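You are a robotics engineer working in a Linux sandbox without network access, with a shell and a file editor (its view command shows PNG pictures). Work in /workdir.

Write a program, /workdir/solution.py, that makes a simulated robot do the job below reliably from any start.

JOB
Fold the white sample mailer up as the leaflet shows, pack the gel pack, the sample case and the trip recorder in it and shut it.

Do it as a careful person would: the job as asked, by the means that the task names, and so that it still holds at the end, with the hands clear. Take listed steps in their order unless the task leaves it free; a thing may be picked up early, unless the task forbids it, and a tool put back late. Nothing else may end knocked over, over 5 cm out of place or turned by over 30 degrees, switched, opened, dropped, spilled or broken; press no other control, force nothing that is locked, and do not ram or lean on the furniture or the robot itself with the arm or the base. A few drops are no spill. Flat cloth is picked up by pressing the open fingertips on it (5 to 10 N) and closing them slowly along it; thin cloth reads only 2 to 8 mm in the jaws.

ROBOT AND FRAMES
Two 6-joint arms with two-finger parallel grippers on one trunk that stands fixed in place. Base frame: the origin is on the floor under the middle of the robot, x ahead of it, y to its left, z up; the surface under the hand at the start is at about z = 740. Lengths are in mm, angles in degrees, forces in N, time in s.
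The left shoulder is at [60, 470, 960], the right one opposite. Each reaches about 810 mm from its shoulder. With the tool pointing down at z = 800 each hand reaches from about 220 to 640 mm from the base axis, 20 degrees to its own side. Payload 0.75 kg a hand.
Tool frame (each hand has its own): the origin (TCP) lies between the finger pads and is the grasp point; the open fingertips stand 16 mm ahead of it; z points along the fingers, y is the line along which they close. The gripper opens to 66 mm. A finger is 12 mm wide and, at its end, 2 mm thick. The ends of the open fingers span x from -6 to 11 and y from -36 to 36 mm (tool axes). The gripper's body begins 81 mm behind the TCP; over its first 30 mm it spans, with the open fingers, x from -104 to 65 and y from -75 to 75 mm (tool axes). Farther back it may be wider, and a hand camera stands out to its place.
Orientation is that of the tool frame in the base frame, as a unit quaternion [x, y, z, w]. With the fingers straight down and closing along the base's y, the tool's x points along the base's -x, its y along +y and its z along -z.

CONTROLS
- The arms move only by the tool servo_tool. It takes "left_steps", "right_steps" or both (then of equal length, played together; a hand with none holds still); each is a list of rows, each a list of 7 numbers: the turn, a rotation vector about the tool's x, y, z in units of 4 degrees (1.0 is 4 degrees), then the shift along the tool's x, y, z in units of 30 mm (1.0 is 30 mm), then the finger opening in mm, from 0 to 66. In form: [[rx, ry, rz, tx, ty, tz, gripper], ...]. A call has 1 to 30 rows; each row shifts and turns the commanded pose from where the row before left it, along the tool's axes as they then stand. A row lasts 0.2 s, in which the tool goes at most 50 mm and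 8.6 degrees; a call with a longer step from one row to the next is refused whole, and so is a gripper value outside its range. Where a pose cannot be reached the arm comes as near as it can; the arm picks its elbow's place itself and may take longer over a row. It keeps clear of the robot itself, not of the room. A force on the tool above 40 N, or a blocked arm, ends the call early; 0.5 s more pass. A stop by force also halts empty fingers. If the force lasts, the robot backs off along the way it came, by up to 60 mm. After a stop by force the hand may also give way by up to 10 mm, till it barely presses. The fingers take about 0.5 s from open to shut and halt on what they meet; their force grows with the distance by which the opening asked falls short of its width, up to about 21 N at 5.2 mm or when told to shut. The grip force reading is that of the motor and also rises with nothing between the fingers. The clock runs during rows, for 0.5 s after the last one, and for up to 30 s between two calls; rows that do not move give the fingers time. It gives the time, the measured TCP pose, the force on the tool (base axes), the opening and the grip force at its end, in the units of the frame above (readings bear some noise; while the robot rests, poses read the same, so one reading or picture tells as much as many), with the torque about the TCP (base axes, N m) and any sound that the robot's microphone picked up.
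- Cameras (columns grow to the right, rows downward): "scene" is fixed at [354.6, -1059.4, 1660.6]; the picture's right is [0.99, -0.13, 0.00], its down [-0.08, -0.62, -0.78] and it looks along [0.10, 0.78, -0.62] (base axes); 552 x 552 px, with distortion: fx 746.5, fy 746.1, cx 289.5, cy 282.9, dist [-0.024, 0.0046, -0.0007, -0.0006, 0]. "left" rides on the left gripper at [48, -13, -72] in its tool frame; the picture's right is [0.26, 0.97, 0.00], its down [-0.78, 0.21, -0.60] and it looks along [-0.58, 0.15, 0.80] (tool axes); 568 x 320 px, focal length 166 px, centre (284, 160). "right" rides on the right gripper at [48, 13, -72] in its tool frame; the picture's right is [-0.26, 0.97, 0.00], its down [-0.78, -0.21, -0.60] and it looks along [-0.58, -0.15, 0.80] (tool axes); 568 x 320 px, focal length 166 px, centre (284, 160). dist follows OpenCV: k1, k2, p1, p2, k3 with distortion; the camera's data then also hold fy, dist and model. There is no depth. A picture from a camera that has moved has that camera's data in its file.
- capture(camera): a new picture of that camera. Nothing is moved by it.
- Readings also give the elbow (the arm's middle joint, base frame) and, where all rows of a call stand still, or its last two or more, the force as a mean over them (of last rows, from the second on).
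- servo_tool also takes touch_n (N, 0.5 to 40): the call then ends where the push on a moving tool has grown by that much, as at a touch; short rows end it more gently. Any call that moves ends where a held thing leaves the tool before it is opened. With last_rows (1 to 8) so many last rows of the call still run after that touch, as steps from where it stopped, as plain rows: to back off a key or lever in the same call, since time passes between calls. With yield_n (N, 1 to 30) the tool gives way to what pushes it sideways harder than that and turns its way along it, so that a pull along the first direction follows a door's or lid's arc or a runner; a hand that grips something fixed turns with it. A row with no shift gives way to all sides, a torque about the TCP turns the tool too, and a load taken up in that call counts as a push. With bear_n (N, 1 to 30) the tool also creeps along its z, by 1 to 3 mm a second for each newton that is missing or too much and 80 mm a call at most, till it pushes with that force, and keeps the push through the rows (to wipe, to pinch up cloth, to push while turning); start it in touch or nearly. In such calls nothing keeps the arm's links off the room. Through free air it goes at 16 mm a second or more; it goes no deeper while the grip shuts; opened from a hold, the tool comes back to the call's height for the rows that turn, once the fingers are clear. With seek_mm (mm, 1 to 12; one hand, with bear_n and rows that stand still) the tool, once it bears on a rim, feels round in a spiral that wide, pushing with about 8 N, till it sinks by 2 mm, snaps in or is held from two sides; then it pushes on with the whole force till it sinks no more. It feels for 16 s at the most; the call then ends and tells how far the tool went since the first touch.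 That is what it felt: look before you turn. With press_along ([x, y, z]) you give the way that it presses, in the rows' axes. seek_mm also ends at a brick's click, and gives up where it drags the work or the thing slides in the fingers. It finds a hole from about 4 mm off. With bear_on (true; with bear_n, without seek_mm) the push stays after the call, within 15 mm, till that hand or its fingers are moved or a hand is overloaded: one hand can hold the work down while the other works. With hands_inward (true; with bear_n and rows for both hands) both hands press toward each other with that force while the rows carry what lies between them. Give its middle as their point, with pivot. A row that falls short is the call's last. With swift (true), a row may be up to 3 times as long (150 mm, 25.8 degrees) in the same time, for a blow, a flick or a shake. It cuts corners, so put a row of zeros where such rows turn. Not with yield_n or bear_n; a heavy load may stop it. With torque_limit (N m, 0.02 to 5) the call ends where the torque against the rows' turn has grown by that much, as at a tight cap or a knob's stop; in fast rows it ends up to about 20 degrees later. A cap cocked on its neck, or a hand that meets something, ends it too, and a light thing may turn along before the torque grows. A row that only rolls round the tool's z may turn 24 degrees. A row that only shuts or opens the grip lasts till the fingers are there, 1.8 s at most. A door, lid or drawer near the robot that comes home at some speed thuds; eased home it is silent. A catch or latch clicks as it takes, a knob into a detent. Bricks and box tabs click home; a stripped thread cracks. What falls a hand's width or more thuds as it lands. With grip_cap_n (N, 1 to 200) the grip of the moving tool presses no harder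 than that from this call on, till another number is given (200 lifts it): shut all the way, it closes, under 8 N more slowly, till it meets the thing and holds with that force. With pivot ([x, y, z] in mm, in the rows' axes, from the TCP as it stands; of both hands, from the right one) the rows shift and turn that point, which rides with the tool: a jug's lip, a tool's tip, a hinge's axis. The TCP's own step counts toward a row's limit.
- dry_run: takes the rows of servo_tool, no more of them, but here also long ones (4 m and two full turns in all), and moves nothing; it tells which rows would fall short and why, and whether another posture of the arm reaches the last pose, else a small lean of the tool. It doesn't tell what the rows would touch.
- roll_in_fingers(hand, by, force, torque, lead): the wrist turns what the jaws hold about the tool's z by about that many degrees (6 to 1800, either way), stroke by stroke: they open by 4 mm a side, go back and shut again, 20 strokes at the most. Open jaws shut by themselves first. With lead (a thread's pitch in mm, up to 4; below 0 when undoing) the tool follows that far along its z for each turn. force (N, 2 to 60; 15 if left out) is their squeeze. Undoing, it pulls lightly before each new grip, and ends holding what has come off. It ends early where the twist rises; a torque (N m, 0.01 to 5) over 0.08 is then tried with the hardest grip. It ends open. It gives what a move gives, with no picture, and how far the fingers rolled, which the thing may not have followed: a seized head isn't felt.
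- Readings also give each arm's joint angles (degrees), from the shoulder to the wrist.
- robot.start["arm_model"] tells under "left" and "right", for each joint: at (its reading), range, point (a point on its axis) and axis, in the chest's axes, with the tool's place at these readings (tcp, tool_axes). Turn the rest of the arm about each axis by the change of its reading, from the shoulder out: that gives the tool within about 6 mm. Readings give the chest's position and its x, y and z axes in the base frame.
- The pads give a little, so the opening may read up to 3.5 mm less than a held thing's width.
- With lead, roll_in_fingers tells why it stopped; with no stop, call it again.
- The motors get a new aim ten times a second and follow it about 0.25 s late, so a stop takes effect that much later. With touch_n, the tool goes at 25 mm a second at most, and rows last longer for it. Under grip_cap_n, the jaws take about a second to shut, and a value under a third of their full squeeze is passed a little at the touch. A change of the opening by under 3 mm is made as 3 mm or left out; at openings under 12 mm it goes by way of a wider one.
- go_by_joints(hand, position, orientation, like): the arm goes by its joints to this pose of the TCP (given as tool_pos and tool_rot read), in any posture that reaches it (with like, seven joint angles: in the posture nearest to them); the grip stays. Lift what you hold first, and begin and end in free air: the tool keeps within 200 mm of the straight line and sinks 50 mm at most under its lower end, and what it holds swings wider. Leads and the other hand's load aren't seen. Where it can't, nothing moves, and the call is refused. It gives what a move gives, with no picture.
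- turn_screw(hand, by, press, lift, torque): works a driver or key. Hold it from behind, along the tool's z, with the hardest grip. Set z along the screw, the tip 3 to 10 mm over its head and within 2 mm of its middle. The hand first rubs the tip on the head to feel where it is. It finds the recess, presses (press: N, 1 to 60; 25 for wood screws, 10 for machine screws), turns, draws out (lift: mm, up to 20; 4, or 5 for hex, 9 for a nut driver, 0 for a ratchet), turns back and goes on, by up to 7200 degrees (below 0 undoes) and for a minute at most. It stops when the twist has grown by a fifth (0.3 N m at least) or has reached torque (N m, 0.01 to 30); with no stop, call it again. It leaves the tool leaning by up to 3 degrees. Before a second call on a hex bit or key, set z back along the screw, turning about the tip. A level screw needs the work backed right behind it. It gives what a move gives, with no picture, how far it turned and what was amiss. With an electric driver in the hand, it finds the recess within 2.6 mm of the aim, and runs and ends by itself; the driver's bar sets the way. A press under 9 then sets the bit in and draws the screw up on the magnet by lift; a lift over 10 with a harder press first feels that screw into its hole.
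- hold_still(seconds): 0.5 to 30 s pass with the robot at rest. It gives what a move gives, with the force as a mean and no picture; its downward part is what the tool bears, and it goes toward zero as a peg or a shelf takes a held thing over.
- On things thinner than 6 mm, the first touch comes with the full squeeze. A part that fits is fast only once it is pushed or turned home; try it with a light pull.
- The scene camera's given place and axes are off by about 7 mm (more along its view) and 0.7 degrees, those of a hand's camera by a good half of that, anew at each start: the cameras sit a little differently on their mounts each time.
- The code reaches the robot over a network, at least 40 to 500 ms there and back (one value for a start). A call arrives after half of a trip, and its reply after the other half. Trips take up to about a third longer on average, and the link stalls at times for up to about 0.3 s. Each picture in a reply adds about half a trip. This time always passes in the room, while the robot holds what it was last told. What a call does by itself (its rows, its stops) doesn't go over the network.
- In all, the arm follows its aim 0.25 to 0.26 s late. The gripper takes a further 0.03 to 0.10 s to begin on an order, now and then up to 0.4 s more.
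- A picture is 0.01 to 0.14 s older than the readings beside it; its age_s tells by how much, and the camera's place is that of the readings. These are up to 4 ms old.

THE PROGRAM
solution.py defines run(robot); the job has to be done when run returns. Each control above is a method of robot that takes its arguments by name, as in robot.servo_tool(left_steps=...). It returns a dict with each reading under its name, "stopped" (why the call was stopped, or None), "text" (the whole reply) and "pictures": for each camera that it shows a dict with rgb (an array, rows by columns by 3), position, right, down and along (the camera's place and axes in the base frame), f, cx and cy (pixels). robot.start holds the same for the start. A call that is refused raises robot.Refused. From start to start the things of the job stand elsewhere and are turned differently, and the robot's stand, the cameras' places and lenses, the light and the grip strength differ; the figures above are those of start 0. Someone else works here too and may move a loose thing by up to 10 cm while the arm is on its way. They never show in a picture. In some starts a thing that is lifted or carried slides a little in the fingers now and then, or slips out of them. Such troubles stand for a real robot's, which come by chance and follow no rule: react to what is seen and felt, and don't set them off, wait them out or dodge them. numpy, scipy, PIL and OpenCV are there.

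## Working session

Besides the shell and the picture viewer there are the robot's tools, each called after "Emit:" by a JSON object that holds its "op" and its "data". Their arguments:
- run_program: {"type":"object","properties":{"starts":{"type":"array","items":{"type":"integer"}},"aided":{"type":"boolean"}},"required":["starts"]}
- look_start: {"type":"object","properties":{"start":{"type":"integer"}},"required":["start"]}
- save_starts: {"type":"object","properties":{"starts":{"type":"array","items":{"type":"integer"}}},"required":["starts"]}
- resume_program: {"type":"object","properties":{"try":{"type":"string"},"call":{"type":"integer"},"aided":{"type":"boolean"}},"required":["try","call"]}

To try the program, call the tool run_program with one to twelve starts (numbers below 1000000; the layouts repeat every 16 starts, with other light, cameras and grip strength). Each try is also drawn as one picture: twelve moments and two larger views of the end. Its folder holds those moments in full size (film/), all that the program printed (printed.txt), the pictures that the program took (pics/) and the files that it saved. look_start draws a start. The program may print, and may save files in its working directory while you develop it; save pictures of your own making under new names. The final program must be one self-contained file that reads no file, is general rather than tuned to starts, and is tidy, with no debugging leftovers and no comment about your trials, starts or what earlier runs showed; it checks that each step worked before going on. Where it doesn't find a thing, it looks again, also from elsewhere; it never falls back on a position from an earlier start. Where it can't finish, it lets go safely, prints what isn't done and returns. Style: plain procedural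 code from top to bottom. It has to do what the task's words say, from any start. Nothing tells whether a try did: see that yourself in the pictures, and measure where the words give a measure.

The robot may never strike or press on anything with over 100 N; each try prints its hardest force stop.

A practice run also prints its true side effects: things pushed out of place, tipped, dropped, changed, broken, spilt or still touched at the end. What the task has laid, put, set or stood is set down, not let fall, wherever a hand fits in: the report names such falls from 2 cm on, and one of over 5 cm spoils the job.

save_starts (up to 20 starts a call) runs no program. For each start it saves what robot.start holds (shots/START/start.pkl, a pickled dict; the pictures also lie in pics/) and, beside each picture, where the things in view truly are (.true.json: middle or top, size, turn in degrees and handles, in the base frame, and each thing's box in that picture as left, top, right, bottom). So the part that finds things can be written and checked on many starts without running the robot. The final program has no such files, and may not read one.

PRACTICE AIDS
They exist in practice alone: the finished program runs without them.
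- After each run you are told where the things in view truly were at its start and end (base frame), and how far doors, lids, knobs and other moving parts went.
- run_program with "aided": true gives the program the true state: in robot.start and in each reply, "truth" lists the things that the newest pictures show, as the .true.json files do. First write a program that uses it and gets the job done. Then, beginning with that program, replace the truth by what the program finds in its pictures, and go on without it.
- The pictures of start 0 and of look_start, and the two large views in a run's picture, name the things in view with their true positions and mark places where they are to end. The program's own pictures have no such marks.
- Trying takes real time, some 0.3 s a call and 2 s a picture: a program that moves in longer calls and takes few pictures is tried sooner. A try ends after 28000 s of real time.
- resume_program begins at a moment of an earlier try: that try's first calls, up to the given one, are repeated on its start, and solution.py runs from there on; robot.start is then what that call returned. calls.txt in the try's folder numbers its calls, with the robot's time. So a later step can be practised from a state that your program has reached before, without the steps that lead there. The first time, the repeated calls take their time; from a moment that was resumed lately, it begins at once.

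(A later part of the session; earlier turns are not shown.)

```bash
cd /workdir && md5sum solution.py dev/final_090.py && wc -l solution.py src/*.py && ls runs/090_start159 && ls runs/090_start159/pics | tail -60 && cat runs/090_start159/printed.txt
```

```text
f208e182ea2a5b300e5c041a82b1ada2  solution.py
f208e182ea2a5b300e5c041a82b1ada2  dev/final_090.py
  1968 solution.py
   423 src/a_core.py
   473 src/b_vision.py
  1137 src/c_steps.py
     2 src/e.py
    98 src/z_dev.py
  4101 total
calls.txt
film
film.png
pics
printed.txt
solution.py
138_left.json
138_left.png
140_left.json
140_left.png
142_scene.json
142_scene.png
144_left.json
144_left.png
146_left.json
146_left.png
150_right.json
150_right.png
154_left.json
154_left.png
160_right.json
160_right.png
165_left.json
165_left.png
168_right.json
168_right.png
172_left.json
172_left.png
175_right.json
175_right.png
179_left.json
179_left.png
182_right.json
182_right.png
185_left.json
185_left.png
189_right.json
189_right.png
191_scene.json
191_scene.png
193_left.json
193_left.png
195_left.json
195_left.png
198_right.json
198_right.png
203_left.json
203_left.png
209_right.json
209_right.png
213_left.json
213_left.png
216_right.json
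216_right.png
220_left.json
220_left.png
223_right.json
223_right.png
226_left.json
226_left.png
230_right.json
230_right.png
233_left.json
233_left.png
236_right.json
236_right.png
Beginning a step again because the trip recorder is not to be seen.
Beginning a step again because the trip recorder is not to be seen.
Given up because the trip recorder is not to be seen. Not done: fold the mailer, pack the gel pack, pack the sample case, pack the trip recorder, shut the mailer.
```

```bash
cd /workdir && cat src/a_core.py
```

```text
"""Folds the sample mailer, packs it and shuts it.

Lengths are in mm, angles in degrees, forces in N. Poses are 4 x 4 matrices.
The mailer's frame has its origin under the middle of the floor, X along the
front wall and Y toward the lid.
"""
import re
from contextlib import suppress

import cv2
import numpy as np
from scipy.optimize import least_squares
from scipy.spatial.transform import Rotation

HANDS = ('left', 'right')
SIDE = {'left': 1, 'right': -1}
OTHER = {'left': 'right', 'right': 'left'}
TABLE = 740.0
EX, EY, EZ = np.eye(3)

S = {}  # what the program knows: the robot, its last reply, the arms, the mailer


class Trouble(Exception):
    """A step can't be finished."""


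# ---------------------------------------------------------------- geometry

def sin(deg):
    return np.sin(np.radians(deg))


def cos(deg):
    return np.cos(np.radians(deg))


def wrap(deg, period=360):
    return (deg + period / 2) % period - period / 2


def unit(v):
    return np.array(v, float) / np.linalg.norm(v)


def heading(v):
    return np.degrees(np.arctan2(v[1], v[0]))


def level(deg):
    return np.array([cos(deg), sin(deg), 0.0])


def turn(axis, deg):
    x, y, z = axis
    k = np.array([[0, -z, y], [z, 0, -x], [-y, x, 0]]) / np.linalg.norm(axis)
    return np.eye(3) + sin(deg) * k + (1 - cos(deg)) * k @ k


def turn_vector(R):
    return np.degrees(Rotation.from_matrix(R).as_rotvec())


def pose(R, p):
    T = np.eye(4)
    T[:3, :3], T[:3, 3] = R, p
    return T


def inverse(T):
    return pose(T[:3, :3].T, -T[:3, :3].T @ T[:3, 3])


def apply(T, points):
    return np.asarray(points, float) @ T[:3, :3].T + T[:3, 3]


def shifted(T, by):
    return pose(T[:3, :3], T[:3, 3] + by)


def twist(x, centre=(0, 0, 0)):
    """A shift x[:3] and a turn x[3:] about centre."""
    R = Rotation.from_rotvec(np.radians(x[3:6])).as_matrix()
    return pose(R, x[:3] + centre - R @ centre)


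def difference(A, B):
    """The twist that leads from A to B, in A's axes."""
    D = inverse(A) @ B
    return np.r_[D[:3, 3], turn_vector(D[:3, :3])]


def axes(along, closing):
    """Tool axes with the fingers along one direction, closing along another."""
    z = unit(along)
    y = unit(closing - z * (z @ closing))
    return np.column_stack([np.cross(y, z), y, z])


def placed(R, point, on_tool):
    """The tool pose that puts the tool's point on_tool at point."""
    return pose(R, np.asarray(point, float) - R @ np.asarray(on_tool, float))


def line(A, B, step=20, angle=5):
    """Poses from A (left out) to B."""
    d = difference(A, B)
    n = int(np.ceil(max(np.linalg.norm(d[:3]) / step, np.linalg.norm(d[3:]) / angle, 1)))
    return [A @ twist(d * (i + 1) / n) for i in range(n)]


# ---------------------------------------------------------------- the mailer's blank

def mirrored(points):
    return [(-x, y) for x, y in reversed(points)]


def both_halves(points):
    return points + mirrored(points)


def blank():
    """For each panel: its parent, a point and the axis of its crease, and its outline."""
    panels = {
        'floor': (None, (0, 0), (1, 0), both_halves([(91.5, -56.6), (91.5, 56.6)])),
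        'front wall': ('floor', (0, -56.6), (-1, 0), both_halves([(92, -99.6), (92, -56.6)])),
        'wall top': ('front wall', (0, -99.6), (-1, 0), both_halves([(88.4, -106.6), (88.4, -99.6)])),
        'inner wall': ('wall top', (0, -106.6), (-1, 0), both_halves(
            [(32.5, -146), (35, -149), (66, -149), (68.5, -146), (86, -146), (88.4, -106.6)])),
        'back wall': ('floor', (0, 56.6), (1, 0), both_halves([(92, 56.6), (92, 99.7)])),
        'lid': ('back wall', (0, 99.7), (1, 0), both_halves([(87, 99.7), (87, 202.7)])),
        'flap': ('lid', (0, 202.7), (1, 0), both_halves([(81.8, 202.7), (71.3, 236.6)]))}
    for s, name, flip in ((1, 'right ', list), (-1, 'left ', mirrored)):
        panels[name + 'side'] = ('floor', (91.5 * s, 0), (0, -s), flip(
            [(91.5, -53.3), (134.6, -53.3), (134.6, 53.3), (91.5, 53.3)]))
        panels[name + 'front ear'] = (name + 'side', (0, -53.3), (-1, 0), flip(
            [(94.5, -53.3), (94.5, -108.4), (123, -108.4), (132.3, -89), (132.5, -53.3)]))
        panels[name + 'back ear'] = (name + 'side', (0, 53.3), (1, 0), flip(
            [(94.5, 53.3), (132.5, 53.3), (132.4, 83), (122.5, 102.5), (94.5, 102.5)]))
        panels[name + 'wing'] = ('lid', (87 * s, 0), (0, -s), flip(
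            [(87, 105.3), (95, 107), (101, 111.3), (112.5, 125), (122.2, 143), (122.2, 181), (87, 195.2)]))
    return panels


PANELS = blank()
CREASES = list(PANELS)[1:]
SLOT = [(31.8, -52), (31.8, -47.5), (68.7, -47.5), (68.7, -52)]
CARD = 3.0

# In the order of packing: length, width and height; the place across the mailer's floor;
# the range of hue and the least brightness of its colour; how saturated that may look.
THINGS = {'gel pack': {'size': (79, 44, 22), 'place': -51, 'colour': (195, 227, 0.2), 'shades': (0.68, 0.55, 0.42, 0.8, 0.3)},
          'sample case': {'size': (78, 44, 24), 'place': 6, 'colour': (120, 176, 0.08), 'shades': (0.45, 0.3, 0.18)},
          'trip recorder': {'size': (68, 32, 18), 'place': 53, 'colour': (32, 80, 0.15), 'shades': (0.4, 0.25, 0.14)}}


# ---------------------------------------------------------------- what has to be estimated

def unknowns():
    """Where each unknown lies in the estimate, and how far off it may be at first."""
    parts = {'mailer': [300, 300, 180], 'scene': [6, 6, 14, 0.6, 0.6, 0.6]}
    for hand in HANDS:
        parts[hand, 'joints'] = [1.2, 0.8, 0.8, 2.5, 2.5, 2.5]
        parts[hand, 'stand'] = [6, 4, 3, 0.4, 0.4, 0.1]
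        parts[hand, 'camera'] = [4, 4, 8, 0.3, 0.3, 0.3]
        parts[hand, 'rest'] = [0.7, 0.7, 0.7, 0.15, 0.15, 0.15]
    parts.update({name: [0.1] for name in CREASES})
    ends = np.cumsum([len(v) for v in parts.values()])
    at = {key: np.arange(end - len(v), end) for (key, v), end in zip(parts.items(), ends)}
    return at, np.concatenate(list(parts.values()))


AT, SPREAD = unknowns()


def believe(key, value, spread):
    """Drops what was known of an unknown and takes a new guess for it."""
    at = AT[key]
    S['x'][at] = value
    S['P'][at, :] = S['P'][:, at] = 0
    S['P'][at, at] = np.square(spread)


def believe_all(panels, angles, spread):
    for panel, angle in zip(panels, np.broadcast_to(angles, len(panels))):
        believe(panel, angle, spread)


def mailer(x=None):
    px, py, yaw = (S['x'] if x is None else x)[AT['mailer']]
    return pose(turn(EZ, yaw), [px, py, TABLE])


def angle_of(panel):
    return S['x'][AT[panel][0]]


def panel_poses(x):
    """What carries each panel from the flat blank to where it stands, in the mailer's frame."""
    poses = {'floor': np.eye(4)}
    for name in CREASES:
        parent, point, axis, _ = PANELS[name]
        R, p = turn([*axis, 0], x[AT[name][0]]), np.array([*point, CARD / 2])
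        poses[name] = poses[parent] @ pose(R, p - R @ p)
    return poses


def given_pose(picture):
    R = np.column_stack([picture['right'], picture['down'], picture['along']])
    return pose(Rotation.from_matrix(R).as_matrix(), picture['position'])


# ---------------------------------------------------------------- arms

JOINTS = [0, 1, 3, 4, 5, 6]
LOWEST = np.array([-170, -100, 8, -165, 10, -170])
HIGHEST = np.array([170, 68, 170, 165, 122, 170])
FRICTION = np.array([0.14, 0.68, 0.43, 0.2, 0.22, 0.1])     # degrees of lag
STIFFNESS = np.array([1350, 4600, 6000, 700, 1850, 400])    # N mm per degree
DROOP = np.array([0, -0.15, 0, 0, 0, 0])
CHEST = np.array([0, 0, 960.0])


def forward(hand, q):
    """The tool's pose by the arm's model, and its change per degree of each joint."""
    model = S[hand]['model']
    R, t, columns = np.eye(3), CHEST, []
    for angle, k in zip(q, JOINTS):
        axis, point = unit(model['axis'][k]), np.array(model['point'][k])
        columns.append((R @ axis, R @ point + t))
        Q = turn(axis, angle - model['at'][k])
        t, R = t + R @ (point - Q @ point), R @ Q
    T = pose(R @ S[hand]['tool axes'], R @ model['tcp'] + t)
    a, p = np.array(columns).transpose(1, 0, 2)
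    return T, np.vstack([np.radians(np.cross(a, T[:3, 3] - p).T), a.T])


def shoulder(hand):
    return CHEST + S[hand]['model']['point'][1]


def backward(hand, T, q):
    """Joint angles near q for a pose by the model, and how far they miss it."""
    q, weight = np.array(q, float), np.array([1, 1, 1, 3.5, 3.5, 3.5])
    for _ in range(30):
        C, J = forward(hand, q)
        miss = weight * np.r_[T[:3, 3] - C[:3, 3], turn_vector(T[:3, :3] @ C[:3, :3].T)]
        if np.linalg.norm(miss) < 0.02:
            break
        J = J * weight[:, None]
        step = np.linalg.solve(J.T @ J + 1e-3 * np.eye(6), J.T @ miss)
        q += step * min(1, 25 / np.abs(step).max())
    return q, np.linalg.norm(miss)


def true_pose(hand, q, x=None):
    """Where the tool truly is at these joint readings, by the estimate x."""
    x = S['x'] if x is None else x
    return (twist(x[AT[hand, 'stand']], shoulder(hand)) @ forward(hand, q + x[AT[hand, 'joints']])[0]
            @ twist(x[AT[hand, 'rest']]))


def joints_for(hand, T, near):
    """The joint readings at which the tool truly is at T, or None."""
    stand, offsets, rest = (S['x'][AT[hand, part]] for part in ('stand', 'joints', 'rest'))
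    q, miss = backward(hand, inverse(twist(stand, shoulder(hand))) @ T @ inverse(twist(rest)), near + offsets)
    q = q - offsets
    return q if miss < 0.5 and np.all(q > LOWEST) and np.all(q < HIGHEST) else None


def posture_for(hand, T):
    """Joint readings for T with the elbow up and the wrist bent down, or None."""
    wrist = T[:3, 3] - 200 * T[:3, 2] - shoulder(hand)
    if np.linalg.norm(wrist) > 604:
        return None
    for roll in (0, 120, -120):
        seed = np.array([-SIDE[hand] * heading(wrist), 20, 80, 0, 70, roll])
        q = joints_for(hand, T, seed)
        if q is not None:
            return q
    return None


def read_pose(hand):
    reply = S['reply']
    return pose(Rotation.from_quat(reply[hand + '_tool_rot']).as_matrix(), reply[hand + '_tool_pos'])


def read_joints(hand):
    return backward(hand, read_pose(hand), np.array(S['reply'][hand + '_joint angles'])[JOINTS])[0]


def where(hand, on_tool=None):
    """The tool's pose as it stands, or the place of a point of it."""
    T = true_pose(hand, read_joints(hand))
    return T if on_tool is None else apply(T, on_tool)


def aim(hand):
    """The pose that the hand was last sent to."""
    return true_pose(hand, S[hand]['q'])


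def begin(robot):
    S.update(robot=robot, reply=robot.start, things={}, room=600, clicks=0, hold=0, x=np.zeros(len(SPREAD)), P=np.diag(SPREAD ** 2))
    for hand in HANDS:
        model = robot.start['arm_model'][hand]
        S[hand] = {'model': model, 'gap': 66.0, 'force': np.zeros(3), 'trips': 0, 'taken': None,
                   'tool axes': Rotation.from_matrix(np.array(model['tool_axes']).T).as_matrix()}
        S[hand].update(command=read_pose(hand), q=read_joints(hand),
                       mount=inverse(read_pose(hand)) @ given_pose(robot.start['pictures'][hand]))


def listen(reply):
    """Counts the clicks of the mailer's tabs."""
    S['clicks'] += str(reply.get('heard')).count('click')
    return reply


def give(hand, q, force):
    """How far the joints give when the fingertips press with that force."""
    return np.degrees(forward(hand, q)[1][:3].T @ force) / STIFFNESS


def drive(plans, rest=2, lead=1):
    """Plays, for each hand, a list of (joint readings, force to press with, finger gap).

    The joints are soft, so each command leads by what friction and that force
    take. Returns False if the robot stopped the move.
    """
    commands = {}
    count = max(len(plan) for plan in plans.values()) + rest
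    for hand, plan in plans.items():
        arm, sense, commands[hand] = S[hand], np.zeros(6), []
        for i in range(count):
            q, force, gap = plan[min(i, len(plan) - 1)]
            push, before = give(hand, q, force), give(hand, arm['q'], arm['force'])
            sense = np.clip(sense + (q + push - arm['q'] - before) / 0.08, -1, 1) * (i < count - 1 or rest == 0)
            commands[hand].append((forward(hand, q + lead * FRICTION * sense + DROOP + push)[0], gap))
            arm.update(q=q, force=force, gap=gap)
    return play(commands)


def play(commands):
    """Sends the hands through their lists of (commanded pose, finger gap)."""
    rows, source = {hand: [] for hand in commands}, []
    for i, aims in enumerate(zip(*commands.values())):
        parts = max(len(line(S[hand]['command'], T, 48, 8.4)) for hand, (T, _) in zip(commands, aims))
        source += [i] * parts
        for hand, (T, gap) in zip(commands, aims):
            for left in range(parts, 0, -1):
                d = difference(S[hand]['command'], T) / left
                rows[hand].append([*map(float, np.r_[d[3:] / 4, d[:3] / 30]), float(gap)])
                S[hand]['command'] = S[hand]['command'] @ twist(d)
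    for i in range(0, len(source), 30):
        S['reply'] = listen(S['robot'].servo_tool(**{hand + '_steps': r[i:i + 30] for hand, r in rows.items()}))
        if S['reply']['stopped']:
            for hand in HANDS:
                S[hand].update(command=read_pose(hand), trips=0)
            slip = re.search(r'row (\d+).*left the tool', S['reply']['stopped'])
            if slip:
                done = source[min(i + int(slip[1]), len(source)) - 1]
                return play({hand: aims[done + 1:] or aims[-1:] for hand, aims in commands.items()})
            for hand in HANDS:
                S[hand].update(q=read_joints(hand), force=np.zeros(3))
            return False
    return True


def take_bearings(hand):
    """At rest in free air, corrects the tally of the commands by where the arm has got to."""
    arm = S[hand]
    arm['trips'] += 1
    miss = difference(forward(hand, arm['q'])[0], read_pose(hand))
    if np.linalg.norm(miss[:3]) > 8: dbg('   miss', hand, miss)  #D
    arm['command'] = arm['command'] @ twist(miss * max(1 / arm['trips'], 0.4, 1 - 6 / np.linalg.norm(miss[:3])))


def plan_for(hand, poses, force=(0, 0, 0), gap=None):
    """A plan through the poses; force and gap are one value or one for each pose."""
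    forces = np.broadcast_to(np.array(force, float), (len(poses), 3))
    gaps = np.broadcast_to(S[hand]['gap'] if gap is None else gap, len(poses))
    q, plan = S[hand]['q'], []
    for T, f, g in zip(poses, forces, gaps):
        q = joints_for(hand, T, q)
        if q is None:
            raise Trouble(f'the {hand} hand does not reach {T[:3, 3].round()}')
        plan.append((q, f, g))
    return plan


def follow(hand, poses, force=(0, 0, 0), gap=None, rest=2):
    return drive({hand: plan_for(hand, poses, force, gap)}, rest)


def move(hand, T, force=(0, 0, 0), gap=None, step=20, rest=2):
    return follow(hand, line(aim(hand), T, step), force, gap, rest)


def travel(goals, gaps=None):
    """Swings one hand or both through free air, joint by joint, to their goal poses."""
    plans = {}
    for hand, T in goals.items():
        q0, q1 = S[hand]['q'], posture_for(hand, T)
        if q1 is None:
            raise Trouble(f'the {hand} hand does not reach {T[:3, 3].round()}')
        gap = (gaps or {}).get(hand, S[hand]['gap'])
        marks = [true_pose(hand, q) for q in np.linspace(q0, q1, 6)]
        size = np.sum([np.abs(np.linalg.norm(difference(A, B).reshape(2, 3), axis=1))
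                       for A, B in zip(marks, marks[1:])], axis=0)
        n = int(max(size[0] / 30, size[1] / 5.5)) + 2
        plans[hand] = []
        for share in (1 - cos(np.linspace(0, 180, n + 1)[1:])) / 2:
            q = q0 + (q1 - q0) * share
            C = true_pose(hand, q)
            sag = marks[0][2, 3] + (T[2, 3] - marks[0][2, 3]) * share - C[2, 3]
            raised = joints_for(hand, shifted(C, sag * EZ), q) if sag > 1 else None
            plans[hand].append((q if raised is None else raised, np.zeros(3), gap))
    if not drive(plans):
        raise Trouble('an arm met something on its way')
    for hand in goals:
        take_bearings(hand)
```

```bash
cd /workdir && cat src/b_vision.py
```

```text
# ---------------------------------------------------------------- pictures

def take(camera):
    return view_of(camera, listen(S['robot'].capture(camera=camera))['pictures'][camera])


def view_of(camera, picture):
    """A picture with what is needed to measure in it."""
    view = dict(picture, camera=camera)
    red = picture['rgb'][:, :, 0].astype(np.float32)
    view['light'] = np.log(cv2.GaussianBlur(red, (0, 0), 0.7) + 25)
    dark = (picture['rgb'].mean(2) < 0.25 * np.percentile(picture['rgb'].mean(2), 88)).astype(np.uint8)
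    if camera in HANDS:
        tool = given_pose(picture) @ inverse(S[camera]['mount'])
        view['q'] = backward(camera, tool, read_joints(camera))[0]
        dark *= about_hands(view)
    dark = cv2.morphologyEx(dark, cv2.MORPH_OPEN, np.ones((5, 5), np.uint8))
    view['robot'] = cv2.dilate(dark, np.ones((7, 7), np.uint8)).astype(np.float32)
    return view


def about_hands(view):
    """The part of a picture in which a hand may show."""
    rows, columns = np.indices(view['light'].shape, np.float32)
    rays = np.dstack([columns - view['cx'], rows - view['cy'], np.full_like(rows, view['f'])])
    rays /= np.linalg.norm(rays, axis=2, keepdims=True)
    near = np.zeros(rows.shape, bool)
    for hand in HANDS:
        half = S['reply'][hand + '_finger_gap'] / 2
        balls = [(4, s * (half + 1 + 0.25 * d), 12 - d, 11 + 0.55 * d) for s in (1, -1) for d in (0, 8, 18, 30, 45, 60)]
        if hand == view['camera']:
            T = inverse(S[hand]['mount'] @ twist(S['x'][AT[hand, 'camera']]))
            balls += [(-30, y, -60, 50) for y in (-70, 0, 70)]
        else:
            T = inverse(camera_pose(view)) @ where(hand)
            balls += [(0, 0, -90, 90), (-80, 0, -120, 60), (0, 0, -180, 70)]
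        for *centre, radius in balls:
            centre = apply(T, centre).astype(np.float32)
            near |= rays @ centre > np.sqrt(max(centre @ centre - radius ** 2, 0))
    return near


def camera_pose(view, x=None):
    x, camera = S['x'] if x is None else x, view['camera']
    if camera == 'scene':
        return given_pose(view) @ twist(x[AT['scene']])
    return true_pose(camera, view['q'], x) @ S[camera]['mount'] @ twist(x[AT[camera, 'camera']])


def project(view, points):
    """Pixels of points given in the camera's frame."""
    depth = np.maximum(points[..., 2], 1e-3)
    a, b = points[..., 0] / depth, points[..., 1] / depth
    if 'dist' in view:
        k1, k2, p1, p2, k3 = view['dist']
        r = np.minimum(a * a + b * b, 2)
        a, b = a * k + 2 * p1 * a * b + p2 * (r + 2 * a * a), b * k + p1 * (r + 2 * b * b) + 2 * p2 * a * b
    return np.stack([view['f'] * a + view['cx'], view.get('fy', view['f']) * b + view['cy']], -1)


def under_pixel(view, pixel, height):
    """The point at that height over the table which a pixel shows, and its depth."""
    camera = camera_pose(view)
    ray = camera[:3, :3] @ [*(pixel - [view['cx'], view['cy']]) / view['f'], 1]
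    depth = (TABLE + height - camera[2, 3]) / min(ray[2], -1e-6)
    return camera[:3, 3] + depth * ray, depth


def sample(image, pixels, outside=None):
    pixels = np.clip(pixels, -9999, 9999).astype(np.float32)
    border = cv2.BORDER_REPLICATE if outside is None else cv2.BORDER_CONSTANT
    return cv2.remap(image, pixels[..., 0], pixels[..., 1], cv2.INTER_LINEAR, borderMode=border,
                     borderValue=outside or 0)


def across(view, points, along, outward):
    """Pixels of edge points, and unit vectors along and outward across the edge there."""
    pixels = project(view, points)
    t = project(view, points + 0.5 * along) - pixels
    t /= np.linalg.norm(t, axis=1, keepdims=True) + 1e-9
    n = t[:, ::-1] * [1, -1]
    n *= np.where(((project(view, points + 0.5 * outward) - pixels) * n).sum(1) < 0, -1, 1)[:, None]
    return pixels, t, n


def steps_across(view, pixels, t, n, offsets):
    """How much the light falls going outward, at each offset across each edge point."""
    spots = pixels[:, None] + offsets[..., None] * n[:, None]
    fall = 0
    for along in (-1, 0, 1):
        inner, outer = (np.exp(sample(view['light'], spots + along * t[:, None] + s * n[:, None])) for s in (-1, 1))
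        fall = fall + (inner - outer) / 3
    return fall / np.exp(sample(view['light'], spots)).max(1, keepdims=True), spots


def best_offsets(score, offsets, reach):
    """The strongest near peak of each row of scores: its offset and its height."""
    peak = np.zeros_like(score, bool)
    peak[:, 1:-1] = (score[:, 1:-1] >= score[:, :-2]) & (score[:, 1:-1] > score[:, 2:])
    merit = np.minimum(score, 0.25) * np.exp(-0.5 * (offsets / (0.8 * reach)) ** 2) + 0.1 * score
    k, i = np.clip(np.argmax(np.where(peak, merit, -1), 1), 1, len(offsets) - 2), np.arange(len(score))
    a, b, c = score[i, k - 1], score[i, k], score[i, k + 1]
    return offsets[k] + 0.25 * np.clip((a - c) / np.minimum(a - 2 * b + c, -1e-6), -1, 1), b * peak[i, k]


def refine(x, keys, misfit, scale, noise):
    """Steps from x toward the estimate that agrees best with the pixel misfits and with what is known."""
    at = np.concatenate([AT[key] for key in keys])
    r = misfit(x)
    J = np.zeros((len(r), len(x)))
    for i in at:
        J[:, i] = (misfit(x + 0.01 * (np.arange(len(x)) == i)) - r) / 0.01
    known, start = np.linalg.inv(S['P']), x
    for _ in range(4):
        now = r + J @ (x - start)
        weight = 1 / (1 + (now / scale) ** 2) ** 2 / noise ** 2
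        P = np.linalg.inv(known + J.T @ (J * weight[:, None]))
        x = x - P @ (J.T @ (weight * now) + known @ (x - S['x']))
    return x, (P + P.T) / 2


# ---------------------------------------------------------------- the fingers in the hand's picture

def finger_edges():
    """Points on the outline of the open fingers' ends, with the way along and the way out."""
    rows = []
    for s in (1, -1):
        rows += [([x, 33 * s, 16], EX, EZ) for x in np.linspace(1, 7, 8)]
        for x, back, out in ((9.1, [0.19, 0.46 * s, -1], EX), (-1.1, [-0.32, 0.08 * s, -1], -EX)):
            rows += [(np.add([x, 33 * s, 16], np.multiply(k, back)), back, out) for k in np.linspace(3, 18, 8)]
    return np.array(rows).transpose(1, 0, 2)


def find_fingers(view):
    """Learns from the open fingers' outline how the camera sits on the hand."""
    hand, at = view['camera'], AT[view['camera'], 'camera']
    points, along, outward = finger_edges()

    def seen_from(x):
        return inverse(S[hand]['mount'] @ twist(x[at]))

    x = S['x'].copy()
    T = seen_from(x)
    n = across(view, apply(T, points), along @ T[:3, :3].T, outward @ T[:3, :3].T)[2]
    shifts = np.stack(np.meshgrid(np.arange(-14, 15.), np.arange(-14, 15.), np.arange(-24, 25., 2)), -1).reshape(-1, 3)
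    pixels = project(view, apply(T, points) - shifts[:, None])
    rise = sample(view['light'], pixels + 1.5 * n) - sample(view['light'], pixels - 1.5 * n)
    x[at[:3]] += shifts[np.argmax(np.minimum(rise, 0.6).sum(1))]
    for reach in (3, 2):
        T = seen_from(x)
        pixels, t, n = across(view, apply(T, points), along @ T[:3, :3].T, outward @ T[:3, :3].T)
        offsets = np.arange(-reach, reach + 0.1, 0.5)
        offset, strength = best_offsets(-steps_across(view, pixels, t, n, offsets[None])[0], offsets, reach)
        found, good = pixels + offset[:, None] * n, strength > 0.15

        def misfit(x):
            return ((project(view, apply(seen_from(x), points)) - found) * n).sum(1)[good]

        x, P = refine(x, [(hand, 'camera')], misfit, 0.4 * reach, 0.8)
    if np.sum(np.abs(misfit(x)) < 0.8) < 0.7 * len(points):
        return False
    S.update(x=x, P=P)
    return True


# ---------------------------------------------------------------- the mailer in a picture

def inside(points, outline):
    a = np.array(outline, float)
    b = np.roll(a, -1, 0)
    x, y = points[:, :1], points[:, 1:2]
    crossing = (b[:, 0] - a[:, 0]) * (y - a[:, 1]) / (b[:, 1] - a[:, 1] + 1e-12) + a[:, 0]
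    return (((a[:, 1] > y) != (b[:, 1] > y)) & (x < crossing)).sum(1) % 2 == 1


def edge_table():
    """Points along the blank's edges: panel, place, way along, way out, and what lies next to it."""
    rows = []
    for index, (name, (parent, _, _, outline)) in enumerate(PANELS.items()):
        for loop in [outline] + ([SLOT, mirrored(SLOT)] if name == 'floor' else []):
            for a, b in zip(np.array(loop, float), np.roll(loop, -1, 0)):
                length = np.linalg.norm(b - a)
                along = (b - a) / length
                out = along[::-1] * [1, -1]
                for s in np.arange(2 + length % 4 / 2, length - 1.9, 4):
                    p = a + s * along
                    near = [[n for n in PANELS if inside((p + d * out)[None], PANELS[n][3])[0]] for d in (1, 3, 5)]
                    crease = loop is outline and near[0]
                    if not crease or near[0] == [parent]:
                        rows.append([index, *p, CARD / 2, *along, 0, *out, 0, bool(crease), any(near)])
    rows = np.array(rows)
    return {'panel': rows[:, 0].astype(int), 'point': rows[:, 1:4], 'along': rows[:, 4:7], 'out': rows[:, 7:10],
            'crease': rows[:, 10] > 0, 'narrow': rows[:, 11] > 0}


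EDGES = edge_table()


def edge_frames(view, x):
    """For each panel, what carries its points on the flat blank into the camera's frame."""
    seen = inverse(camera_pose(view, x)) @ mailer(x)
    return np.array([seen @ T for T in panel_poses(x).values()])


def carried(frames, vectors, shift=1):
    return np.einsum('nij,nj->ni', frames[:, :3, :3], vectors) + shift * frames[:, :3, 3]


def hidden(frames, points, panel):
    """Which points, given in the camera's frame, lie behind another panel."""
    behind = np.zeros(len(points), bool)
    for index, (T, (_, _, _, outline)) in enumerate(zip(frames, PANELS.values())):
        eye, local = inverse(T)[:3, 3], apply(inverse(T), points)
        face = CARD * (eye[2] > CARD / 2)
        share = (face - eye[2]) / (local[:, 2] - eye[2] + 1e-9)
        hit = eye + share[:, None] * (local - eye)
        behind |= (panel != index) & (share > 0) & (np.abs(local[:, 2] - face) > 0.5) & (share < 1) & inside(hit, outline)
    return behind


def family(panels):
    """Which edge points belong to these panels or to those that hang on them."""
    names = list(panels)
    for name in CREASES:
        names += [name] * (PANELS[name][0] in names)
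    return np.isin(EDGES['panel'], [list(PANELS).index(name) for name in names])


def edges_in(view, x, chosen):
    """The chosen edge points that the estimate x lets the camera see, and how they lie in its frame and its picture."""
    edges = {key: column[chosen] for key, column in EDGES.items()}
    frames, panel = edge_frames(view, x), edges['panel']
    own = frames[panel]
    lying = np.array([T[2, 2] > 0.97 and abs(apply(T, [*PANELS[n][1], 0])[2]) < 4 for n, T in panel_poses(x).items()])
    bent = np.array([False] + [abs(x[AT[n][0]]) > 35 for n in CREASES])
    facing = np.sign(-(carried(own, edges['point']) * own[:, :3, 2]).sum(1))
    local = edges['point'] + np.outer(facing, EZ) * CARD / 2
    points = carried(own, local)
    pixels, t, n = across(view, points, carried(own, edges['along'], 0), carried(own, edges['out'], 0))
    thickness = ((project(view, points - CARD * facing[:, None] * own[:, :3, 2]) - pixels) * n).sum(1)
    edges.update(lying=lying[panel], local=local, point=points, pixel=pixels, t=t, n=n, thickness=thickness)
    seen = (points[:, 2] > 25) & (bent[panel] | ~edges['crease']) & ~hidden(frames, points, panel)
    return {key: column[seen] for key, column in edges.items()}


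def match_edges(view, x, reach, chosen):
    """Looks for the chosen edge points within reach pixels of where x puts them.

    Returns the pixel misfits of the ones that it finds, as a function of the
    estimate, and how clear each of those is that should be in view.
    """
    edges = edges_in(view, x, chosen & ~(EDGES['narrow'] & (reach > 5)))
    pixels, t, n, lying = (edges[key] for key in ('pixel', 't', 'n', 'lying'))
    if len(pixels) == 0:
        return None, np.zeros(0)
    offsets = np.arange(-reach - 0.5, reach + 0.6, 0.5)
    fall, spots = steps_across(view, pixels, t, n, offsets[None])
    rim = steps_across(view, pixels, t, n, offsets + np.maximum(edges['thickness'], 0)[:, None])[0]
    score = np.where(lying[:, None], fall, (np.abs(fall) + np.abs(rim)) * 0.7)
    score[sample(view['robot'], spots, 1) > 0.3] = 0
    offset, strength = best_offsets(score, offsets, reach)
    shown = sample(view['robot'], pixels[None], 1)[0] < 0.3
    good = shown & (strength > 0.04)
    found = pixels + offset[:, None] * n
    view['dbg'] = (shown, good, pixels)  #D

    def misfit(x):
        at = project(view, carried(edge_frames(view, x)[edges['panel'][good]], edges['local'][good]))
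        return ((at - found[good]) * n[good]).sum(1) * np.where(lying[good], 1, 0.5)

    return misfit, strength[shown]


def track(view, x, reaches, without=()):
    """Fits the estimate to the mailer's edges. Returns it, and for each edge point in view how clearly it fits."""
    camera = view['camera']
    keys = ['mailer'] + [n for n in CREASES if S['P'][AT[n][0], AT[n][0]] > 0.05 and n not in without]
    keys += ['scene'] if camera == 'scene' else [(camera, part) for part in ('joints', 'stand', 'camera', 'rest')]
    for reach in reaches:
        misfit, strength = match_edges(view, x, reach, ~family(without))
        if np.sum(strength > 0.04) < 20:
            return x, S['P'], np.zeros(20)
        x, P = refine(x, keys, misfit, 0.25 * reach, 0.5 * reach)
    fits = np.zeros(len(strength))
    fits[strength > 0.04] = np.abs(misfit(x)) < 0.8
    return x, P, fits * np.clip(strength / 0.25, 0, 1)


def measure_angle(view, x, panel, unsure):
    """The angle of a panel at which its edges show best, or None; the unsure panels are left out.

    Seen edge-on, its edge would lie on the line of its crease, so that counts for less.
    """
    chosen = family([panel]) & ~family(unsure) & ~EDGES['crease']
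    angles, scores = np.arange(-45 if 'ear' in panel else 0, 120, 2.5), []
    for angle in angles:
        guess = x.copy()
        guess[AT[panel]] = angle
        strength = match_edges(view, guess, 1, chosen)[1]
        eye = inverse(edge_frames(view, guess)[list(PANELS).index(panel)])[:3, 3] - [*PANELS[panel][1], CARD / 2]
        edge_on = 'ear' not in panel and abs(eye[2]) < 0.16 * np.linalg.norm(np.cross(eye, [*PANELS[panel][2], 0]))
        scores.append(np.sum(np.minimum(strength, 0.3) - 0.08) * (0.4 if edge_on else 1))
    view.setdefault('scan', {})[panel] = angles, np.array(scores)  #D
    best = np.argmax(np.convolve(scores, [0.5, 1, 0.5], 'same') - ((angles - x[AT[panel]]) / 60) ** 2)
    return angles[best] if scores[best] > 0.8 else None


def edge_maps(view):
    """For eight directions, where the light falls that way; and for eight more, where it changes either way."""
    down, right = np.gradient(view['light'])
    falls = np.array([np.clip(-right * cos(a) - down * sin(a) - 0.4 * np.abs(down * cos(a) - right * sin(a)), 0, 0.05)
                      for a in range(0, 360, 45)], np.float32) * (1 - view['robot'])
    blur = 1.5 if view['camera'] == 'scene' else 2.5
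    maps = [*falls, *(0.7 * (falls + np.roll(falls, 4, 0)))]
    return np.pad([cv2.GaussianBlur(m, (0, 0), blur) - 0.6 * cv2.GaussianBlur(m, (0, 0), 4 * blur) for m in maps],
                  ((0, 0), (1, 1), (1, 1)))


def search(view, far, swing, without):
    """Tries the mailer at all places within far mm and swing degrees of the estimate. Returns the best ones."""
    maps, chosen, x = edge_maps(view), ~family(without) & ~EDGES['narrow'], S['x'].copy()
    ticks = np.arange(-far, far + 1, 5.0)
    shifts = np.stack(np.meshgrid(ticks, ticks, [0]), -1).reshape(-1, 3)
    shifts = shifts[np.linalg.norm(shifts, axis=1) < 1.15 * far]
    moves, scores, places = (shifts @ camera_pose(view)[:3, :3]).astype(np.float32), [], []
    for yaw in x[AT['mailer'][2]] + np.arange(-swing, swing + 1, 4):
        x[AT['mailer'][2]] = yaw
        edges = {key: column[::3] for key, column in edges_in(view, x, chosen).items()}
        way = np.round(heading(edges['n'].T) / 45).astype(int) % 8 + 8 * ~edges['lying']
        pixels = project(view, edges['point'].astype(np.float32) + moves[:, None]) + 1.5
        columns, rows = np.clip(pixels, 0, np.array(maps.shape[:0:-1]) - 1).astype(int).transpose(2, 0, 1)
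        scores.append(maps[way, rows, columns].sum(1))
        places.append(x[AT['mailer']] + shifts)
    scores, places, best = np.concatenate(scores), np.vstack(places), []
    for _ in range(4):
        best.append(places[np.argmax(scores)])
        scores[np.abs(wrap(places - best[-1], np.array([9999, 9999, 360]))).max(1) < 14] = -np.inf
    return best


def locate(view, area=None, panels=(), least=0.3):
    """Finds the mailer in a view and learns from it, if its edges fit at least so clearly.

    It is looked for at the estimate and in the area of so many mm and degrees round that.
    The panels named may stand at any angle; they have to show, but for the ears on a side.
    """
    if view['camera'] in HANDS:
        believe((view['camera'], 'rest'), 0, SPREAD[AT[view['camera'], 'rest']])
    results = []
    for start in [S['x'][AT['mailer']]] + (search(view, *area, panels) if area else []):
        x = S['x'].copy()
        x[AT['mailer']] = start
        results.append(track(view, x, (4, 3, 2, 2) if view['camera'] == 'scene' else (12, 8, 5, 3, 2, 2), panels))
    x, P, fits = max(results, key=lambda result: np.sum(result[2] - 0.25))
    view['res'] = [(round(float(r[2].mean()), 2), len(r[2])) for r in results]  #D
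    if fits.mean() < least or np.mean(fits > 0) < 0.5 or np.sum(fits > 0) < 40:
        return False
    if panels:
        for i, panel in enumerate(panels):
            angle = measure_angle(view, x, panel, panels[i + 1:])
            if angle is not None:
                x[AT[panel]] = angle
                believe(panel, angle, 4)
            elif i == 0 or 'ear' not in panel:
                return False
        x, P, _ = track(view, x, (2, 2))
    S.update(x=x, P=P)
    return True


def table_map(view, image, middle, half, step, outside=None):
    """An image of the view redrawn as seen from above: x grows along the rows' index, y along the columns'."""
    ticks = np.arange(-half, half + 0.1, step)
    grid = np.stack(np.meshgrid(middle[0] + ticks, middle[1] + ticks, [TABLE], indexing='ij'), -1)[:, :, 0]
    points = apply(inverse(camera_pose(view)), grid)
    pixels = np.where(points[..., 2:] > 20, project(view, points), -9999)
    return sample(image, pixels, outside), grid


def leaflet_foot(view):
    """How far ahead the table is free before the leaflet begins, or None if the view doesn't show it."""
    light, grid = table_map(view, view['light'], [720, 0], 120, 3)
    robot = table_map(view, view['robot'], [720, 0], 120, 3, outside=1)[0] > 0.1
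    rise = np.clip(np.where(robot[4:] | robot[:-4], 0, light[4:] - light[:-4]), -0.25, 0.25)
    columns = np.arange(rise.shape[1])
    lines = [np.round(row + slope * (columns - columns.mean())).astype(int)
             for row in range(len(rise)) for slope in np.arange(-0.25, 0.26, 0.025)]
    lines = [rows for rows in lines if 0 <= rows.min() and rows.max() < len(rise)]
    scores = np.array([rise[rows, columns].mean() for rows in lines])
    view['res'] = scores.max()  #D
    if scores.max() < 0.1:
        return None
    return min(grid[rows.min() + 2, 0, 0] for rows, score in zip(lines, scores) if score > 0.7 * scores.max())


# ---------------------------------------------------------------- the things in a picture

WAYS = np.array([level(a)[:2] for a in range(0, 360, 3)])


def corners_of(name):
    """The corners of a thing's box, a little cut, in its own frame: x along it, z up from its foot."""
    length, width, height = THINGS[name]['size']
    return np.array([(sx * (length / 2 - cut), sy * (width / 2 - 2 + cut), z)
                     for sx in (1, -1) for sy in (1, -1) for cut in (0, 2) for z in (1, height - 0.5)])


def patches(view, name, saturation):
    """The outlines of the patches that have the thing's colour, the largest first."""
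    first, last, brightness = THINGS[name]['colour']
    hsv = cv2.cvtColor(cv2.GaussianBlur(view['rgb'].astype(np.float32) / 255, (0, 0), 0.6), cv2.COLOR_RGB2HSV)
    mask = cv2.inRange(hsv, (first, saturation, brightness), (last, 1, 1))
    mask = cv2.morphologyEx(mask, cv2.MORPH_OPEN, np.ones((3, 3), np.uint8))
    loops = cv2.findContours(mask, cv2.RETR_EXTERNAL, cv2.CHAIN_APPROX_NONE)[0]
    return [loop[:, 0] for loop in sorted(loops, key=cv2.contourArea, reverse=True) if len(loop) > 12]


def fit_thing(view, name, points, start, free):
    """Moves the thing from the pose start, along and about its free axes, till its outline runs round the points.

    Returns the pose and how well it agrees, from 0 to 1.
    """
    seen, corners = inverse(camera_pose(view)), corners_of(name)
    hull = cv2.convexHull(points.astype(np.float32))[:, 0]
    rim = np.vstack([np.linspace(a, b, int(np.linalg.norm(b - a)) + 1, False) for a, b in zip(hull, np.roll(hull, -1, 0))])
    rim = rim[::len(rim) // 120 + 1]
    bare = sample(cv2.erode(1 - view['robot'], np.ones((3, 3)), borderValue=0), rim[None], 0)[0] > 0.7

    def moved(x):
        return start @ twist(np.eye(6)[free].T @ x, corners.mean(0))

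    def misfit(x):
        outside = (rim @ WAYS.T - (project(view, apply(seen @ moved(x), corners)) @ WAYS.T).max(0)).max(1) + 0.5
        return np.r_[np.where(bare, outside, np.maximum(outside, 0)), x / 25]

    x = least_squares(misfit, np.zeros(3), loss='soft_l1', x_scale=5, max_nfev=40).x
    area = cv2.contourArea(cv2.convexHull(project(view, apply(seen @ moved(x), corners)).astype(np.float32)))
    close = np.abs(misfit(x)[:len(rim)]) < 1 + 0.025 * np.sqrt(area)
    filled = cv2.contourArea(hull) / area
    return moved(x), close.mean() * min(filled / 0.8, 1.1 / max(filled, 0.1), 1) * min(bare.mean() / 0.6, 1)


def spot_thing(view, name, or_on_edge=False):
    """The thing's pose on the table, if the view shows it lying flat; or on a long edge, where that fits clearly better.

    Glare pales its colour, so paler shades are tried too.
    """
    _, width, height = THINGS[name]['size']
    found, rolled = [(None, 0.72)], pose(turn(EX, 90), [0, height / 2, width / 2])
    view['both'] = [0, 0]  #D
    for saturation in THINGS[name]['shades']:
        loops, tried = patches(view, name, saturation), []
        for loop in loops[:12]:
            middle = loop.mean(0)
            (x, y, _), depth = under_pixel(view, middle, 15)
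            near = [i for i, o in enumerate(loops) if np.linalg.norm(o.mean(0) - middle) < 75 * view['f'] / depth]
            if 170 < x < 820 and abs(y) < 560 and near not in tried:
                tried.append(near)
                for yaw in (0, 60, 120):
                    points, flat = np.vstack([loops[i] for i in near]), pose(turn(EZ, yaw), [x, y, TABLE])
                    found.append(fit_thing(view, name, points, flat, [0, 1, 5]))
                    view['both'][0] = max(view['both'][0], found[-1][1])  #D
                    if or_on_edge:
                        place, agreement = fit_thing(view, name, points, flat @ rolled, [0, 2, 4])
                        found.append((place, agreement - 0.07))
                        view['both'][1] = max(view['both'][1], agreement)  #D
        if max(agreement for _, agreement in found) > 0.92:
            break
    view['res'] = max(q for _, q in found[1:] + [(0, 0)])  #D
    return max(found, key=lambda result: result[1])[0]
```

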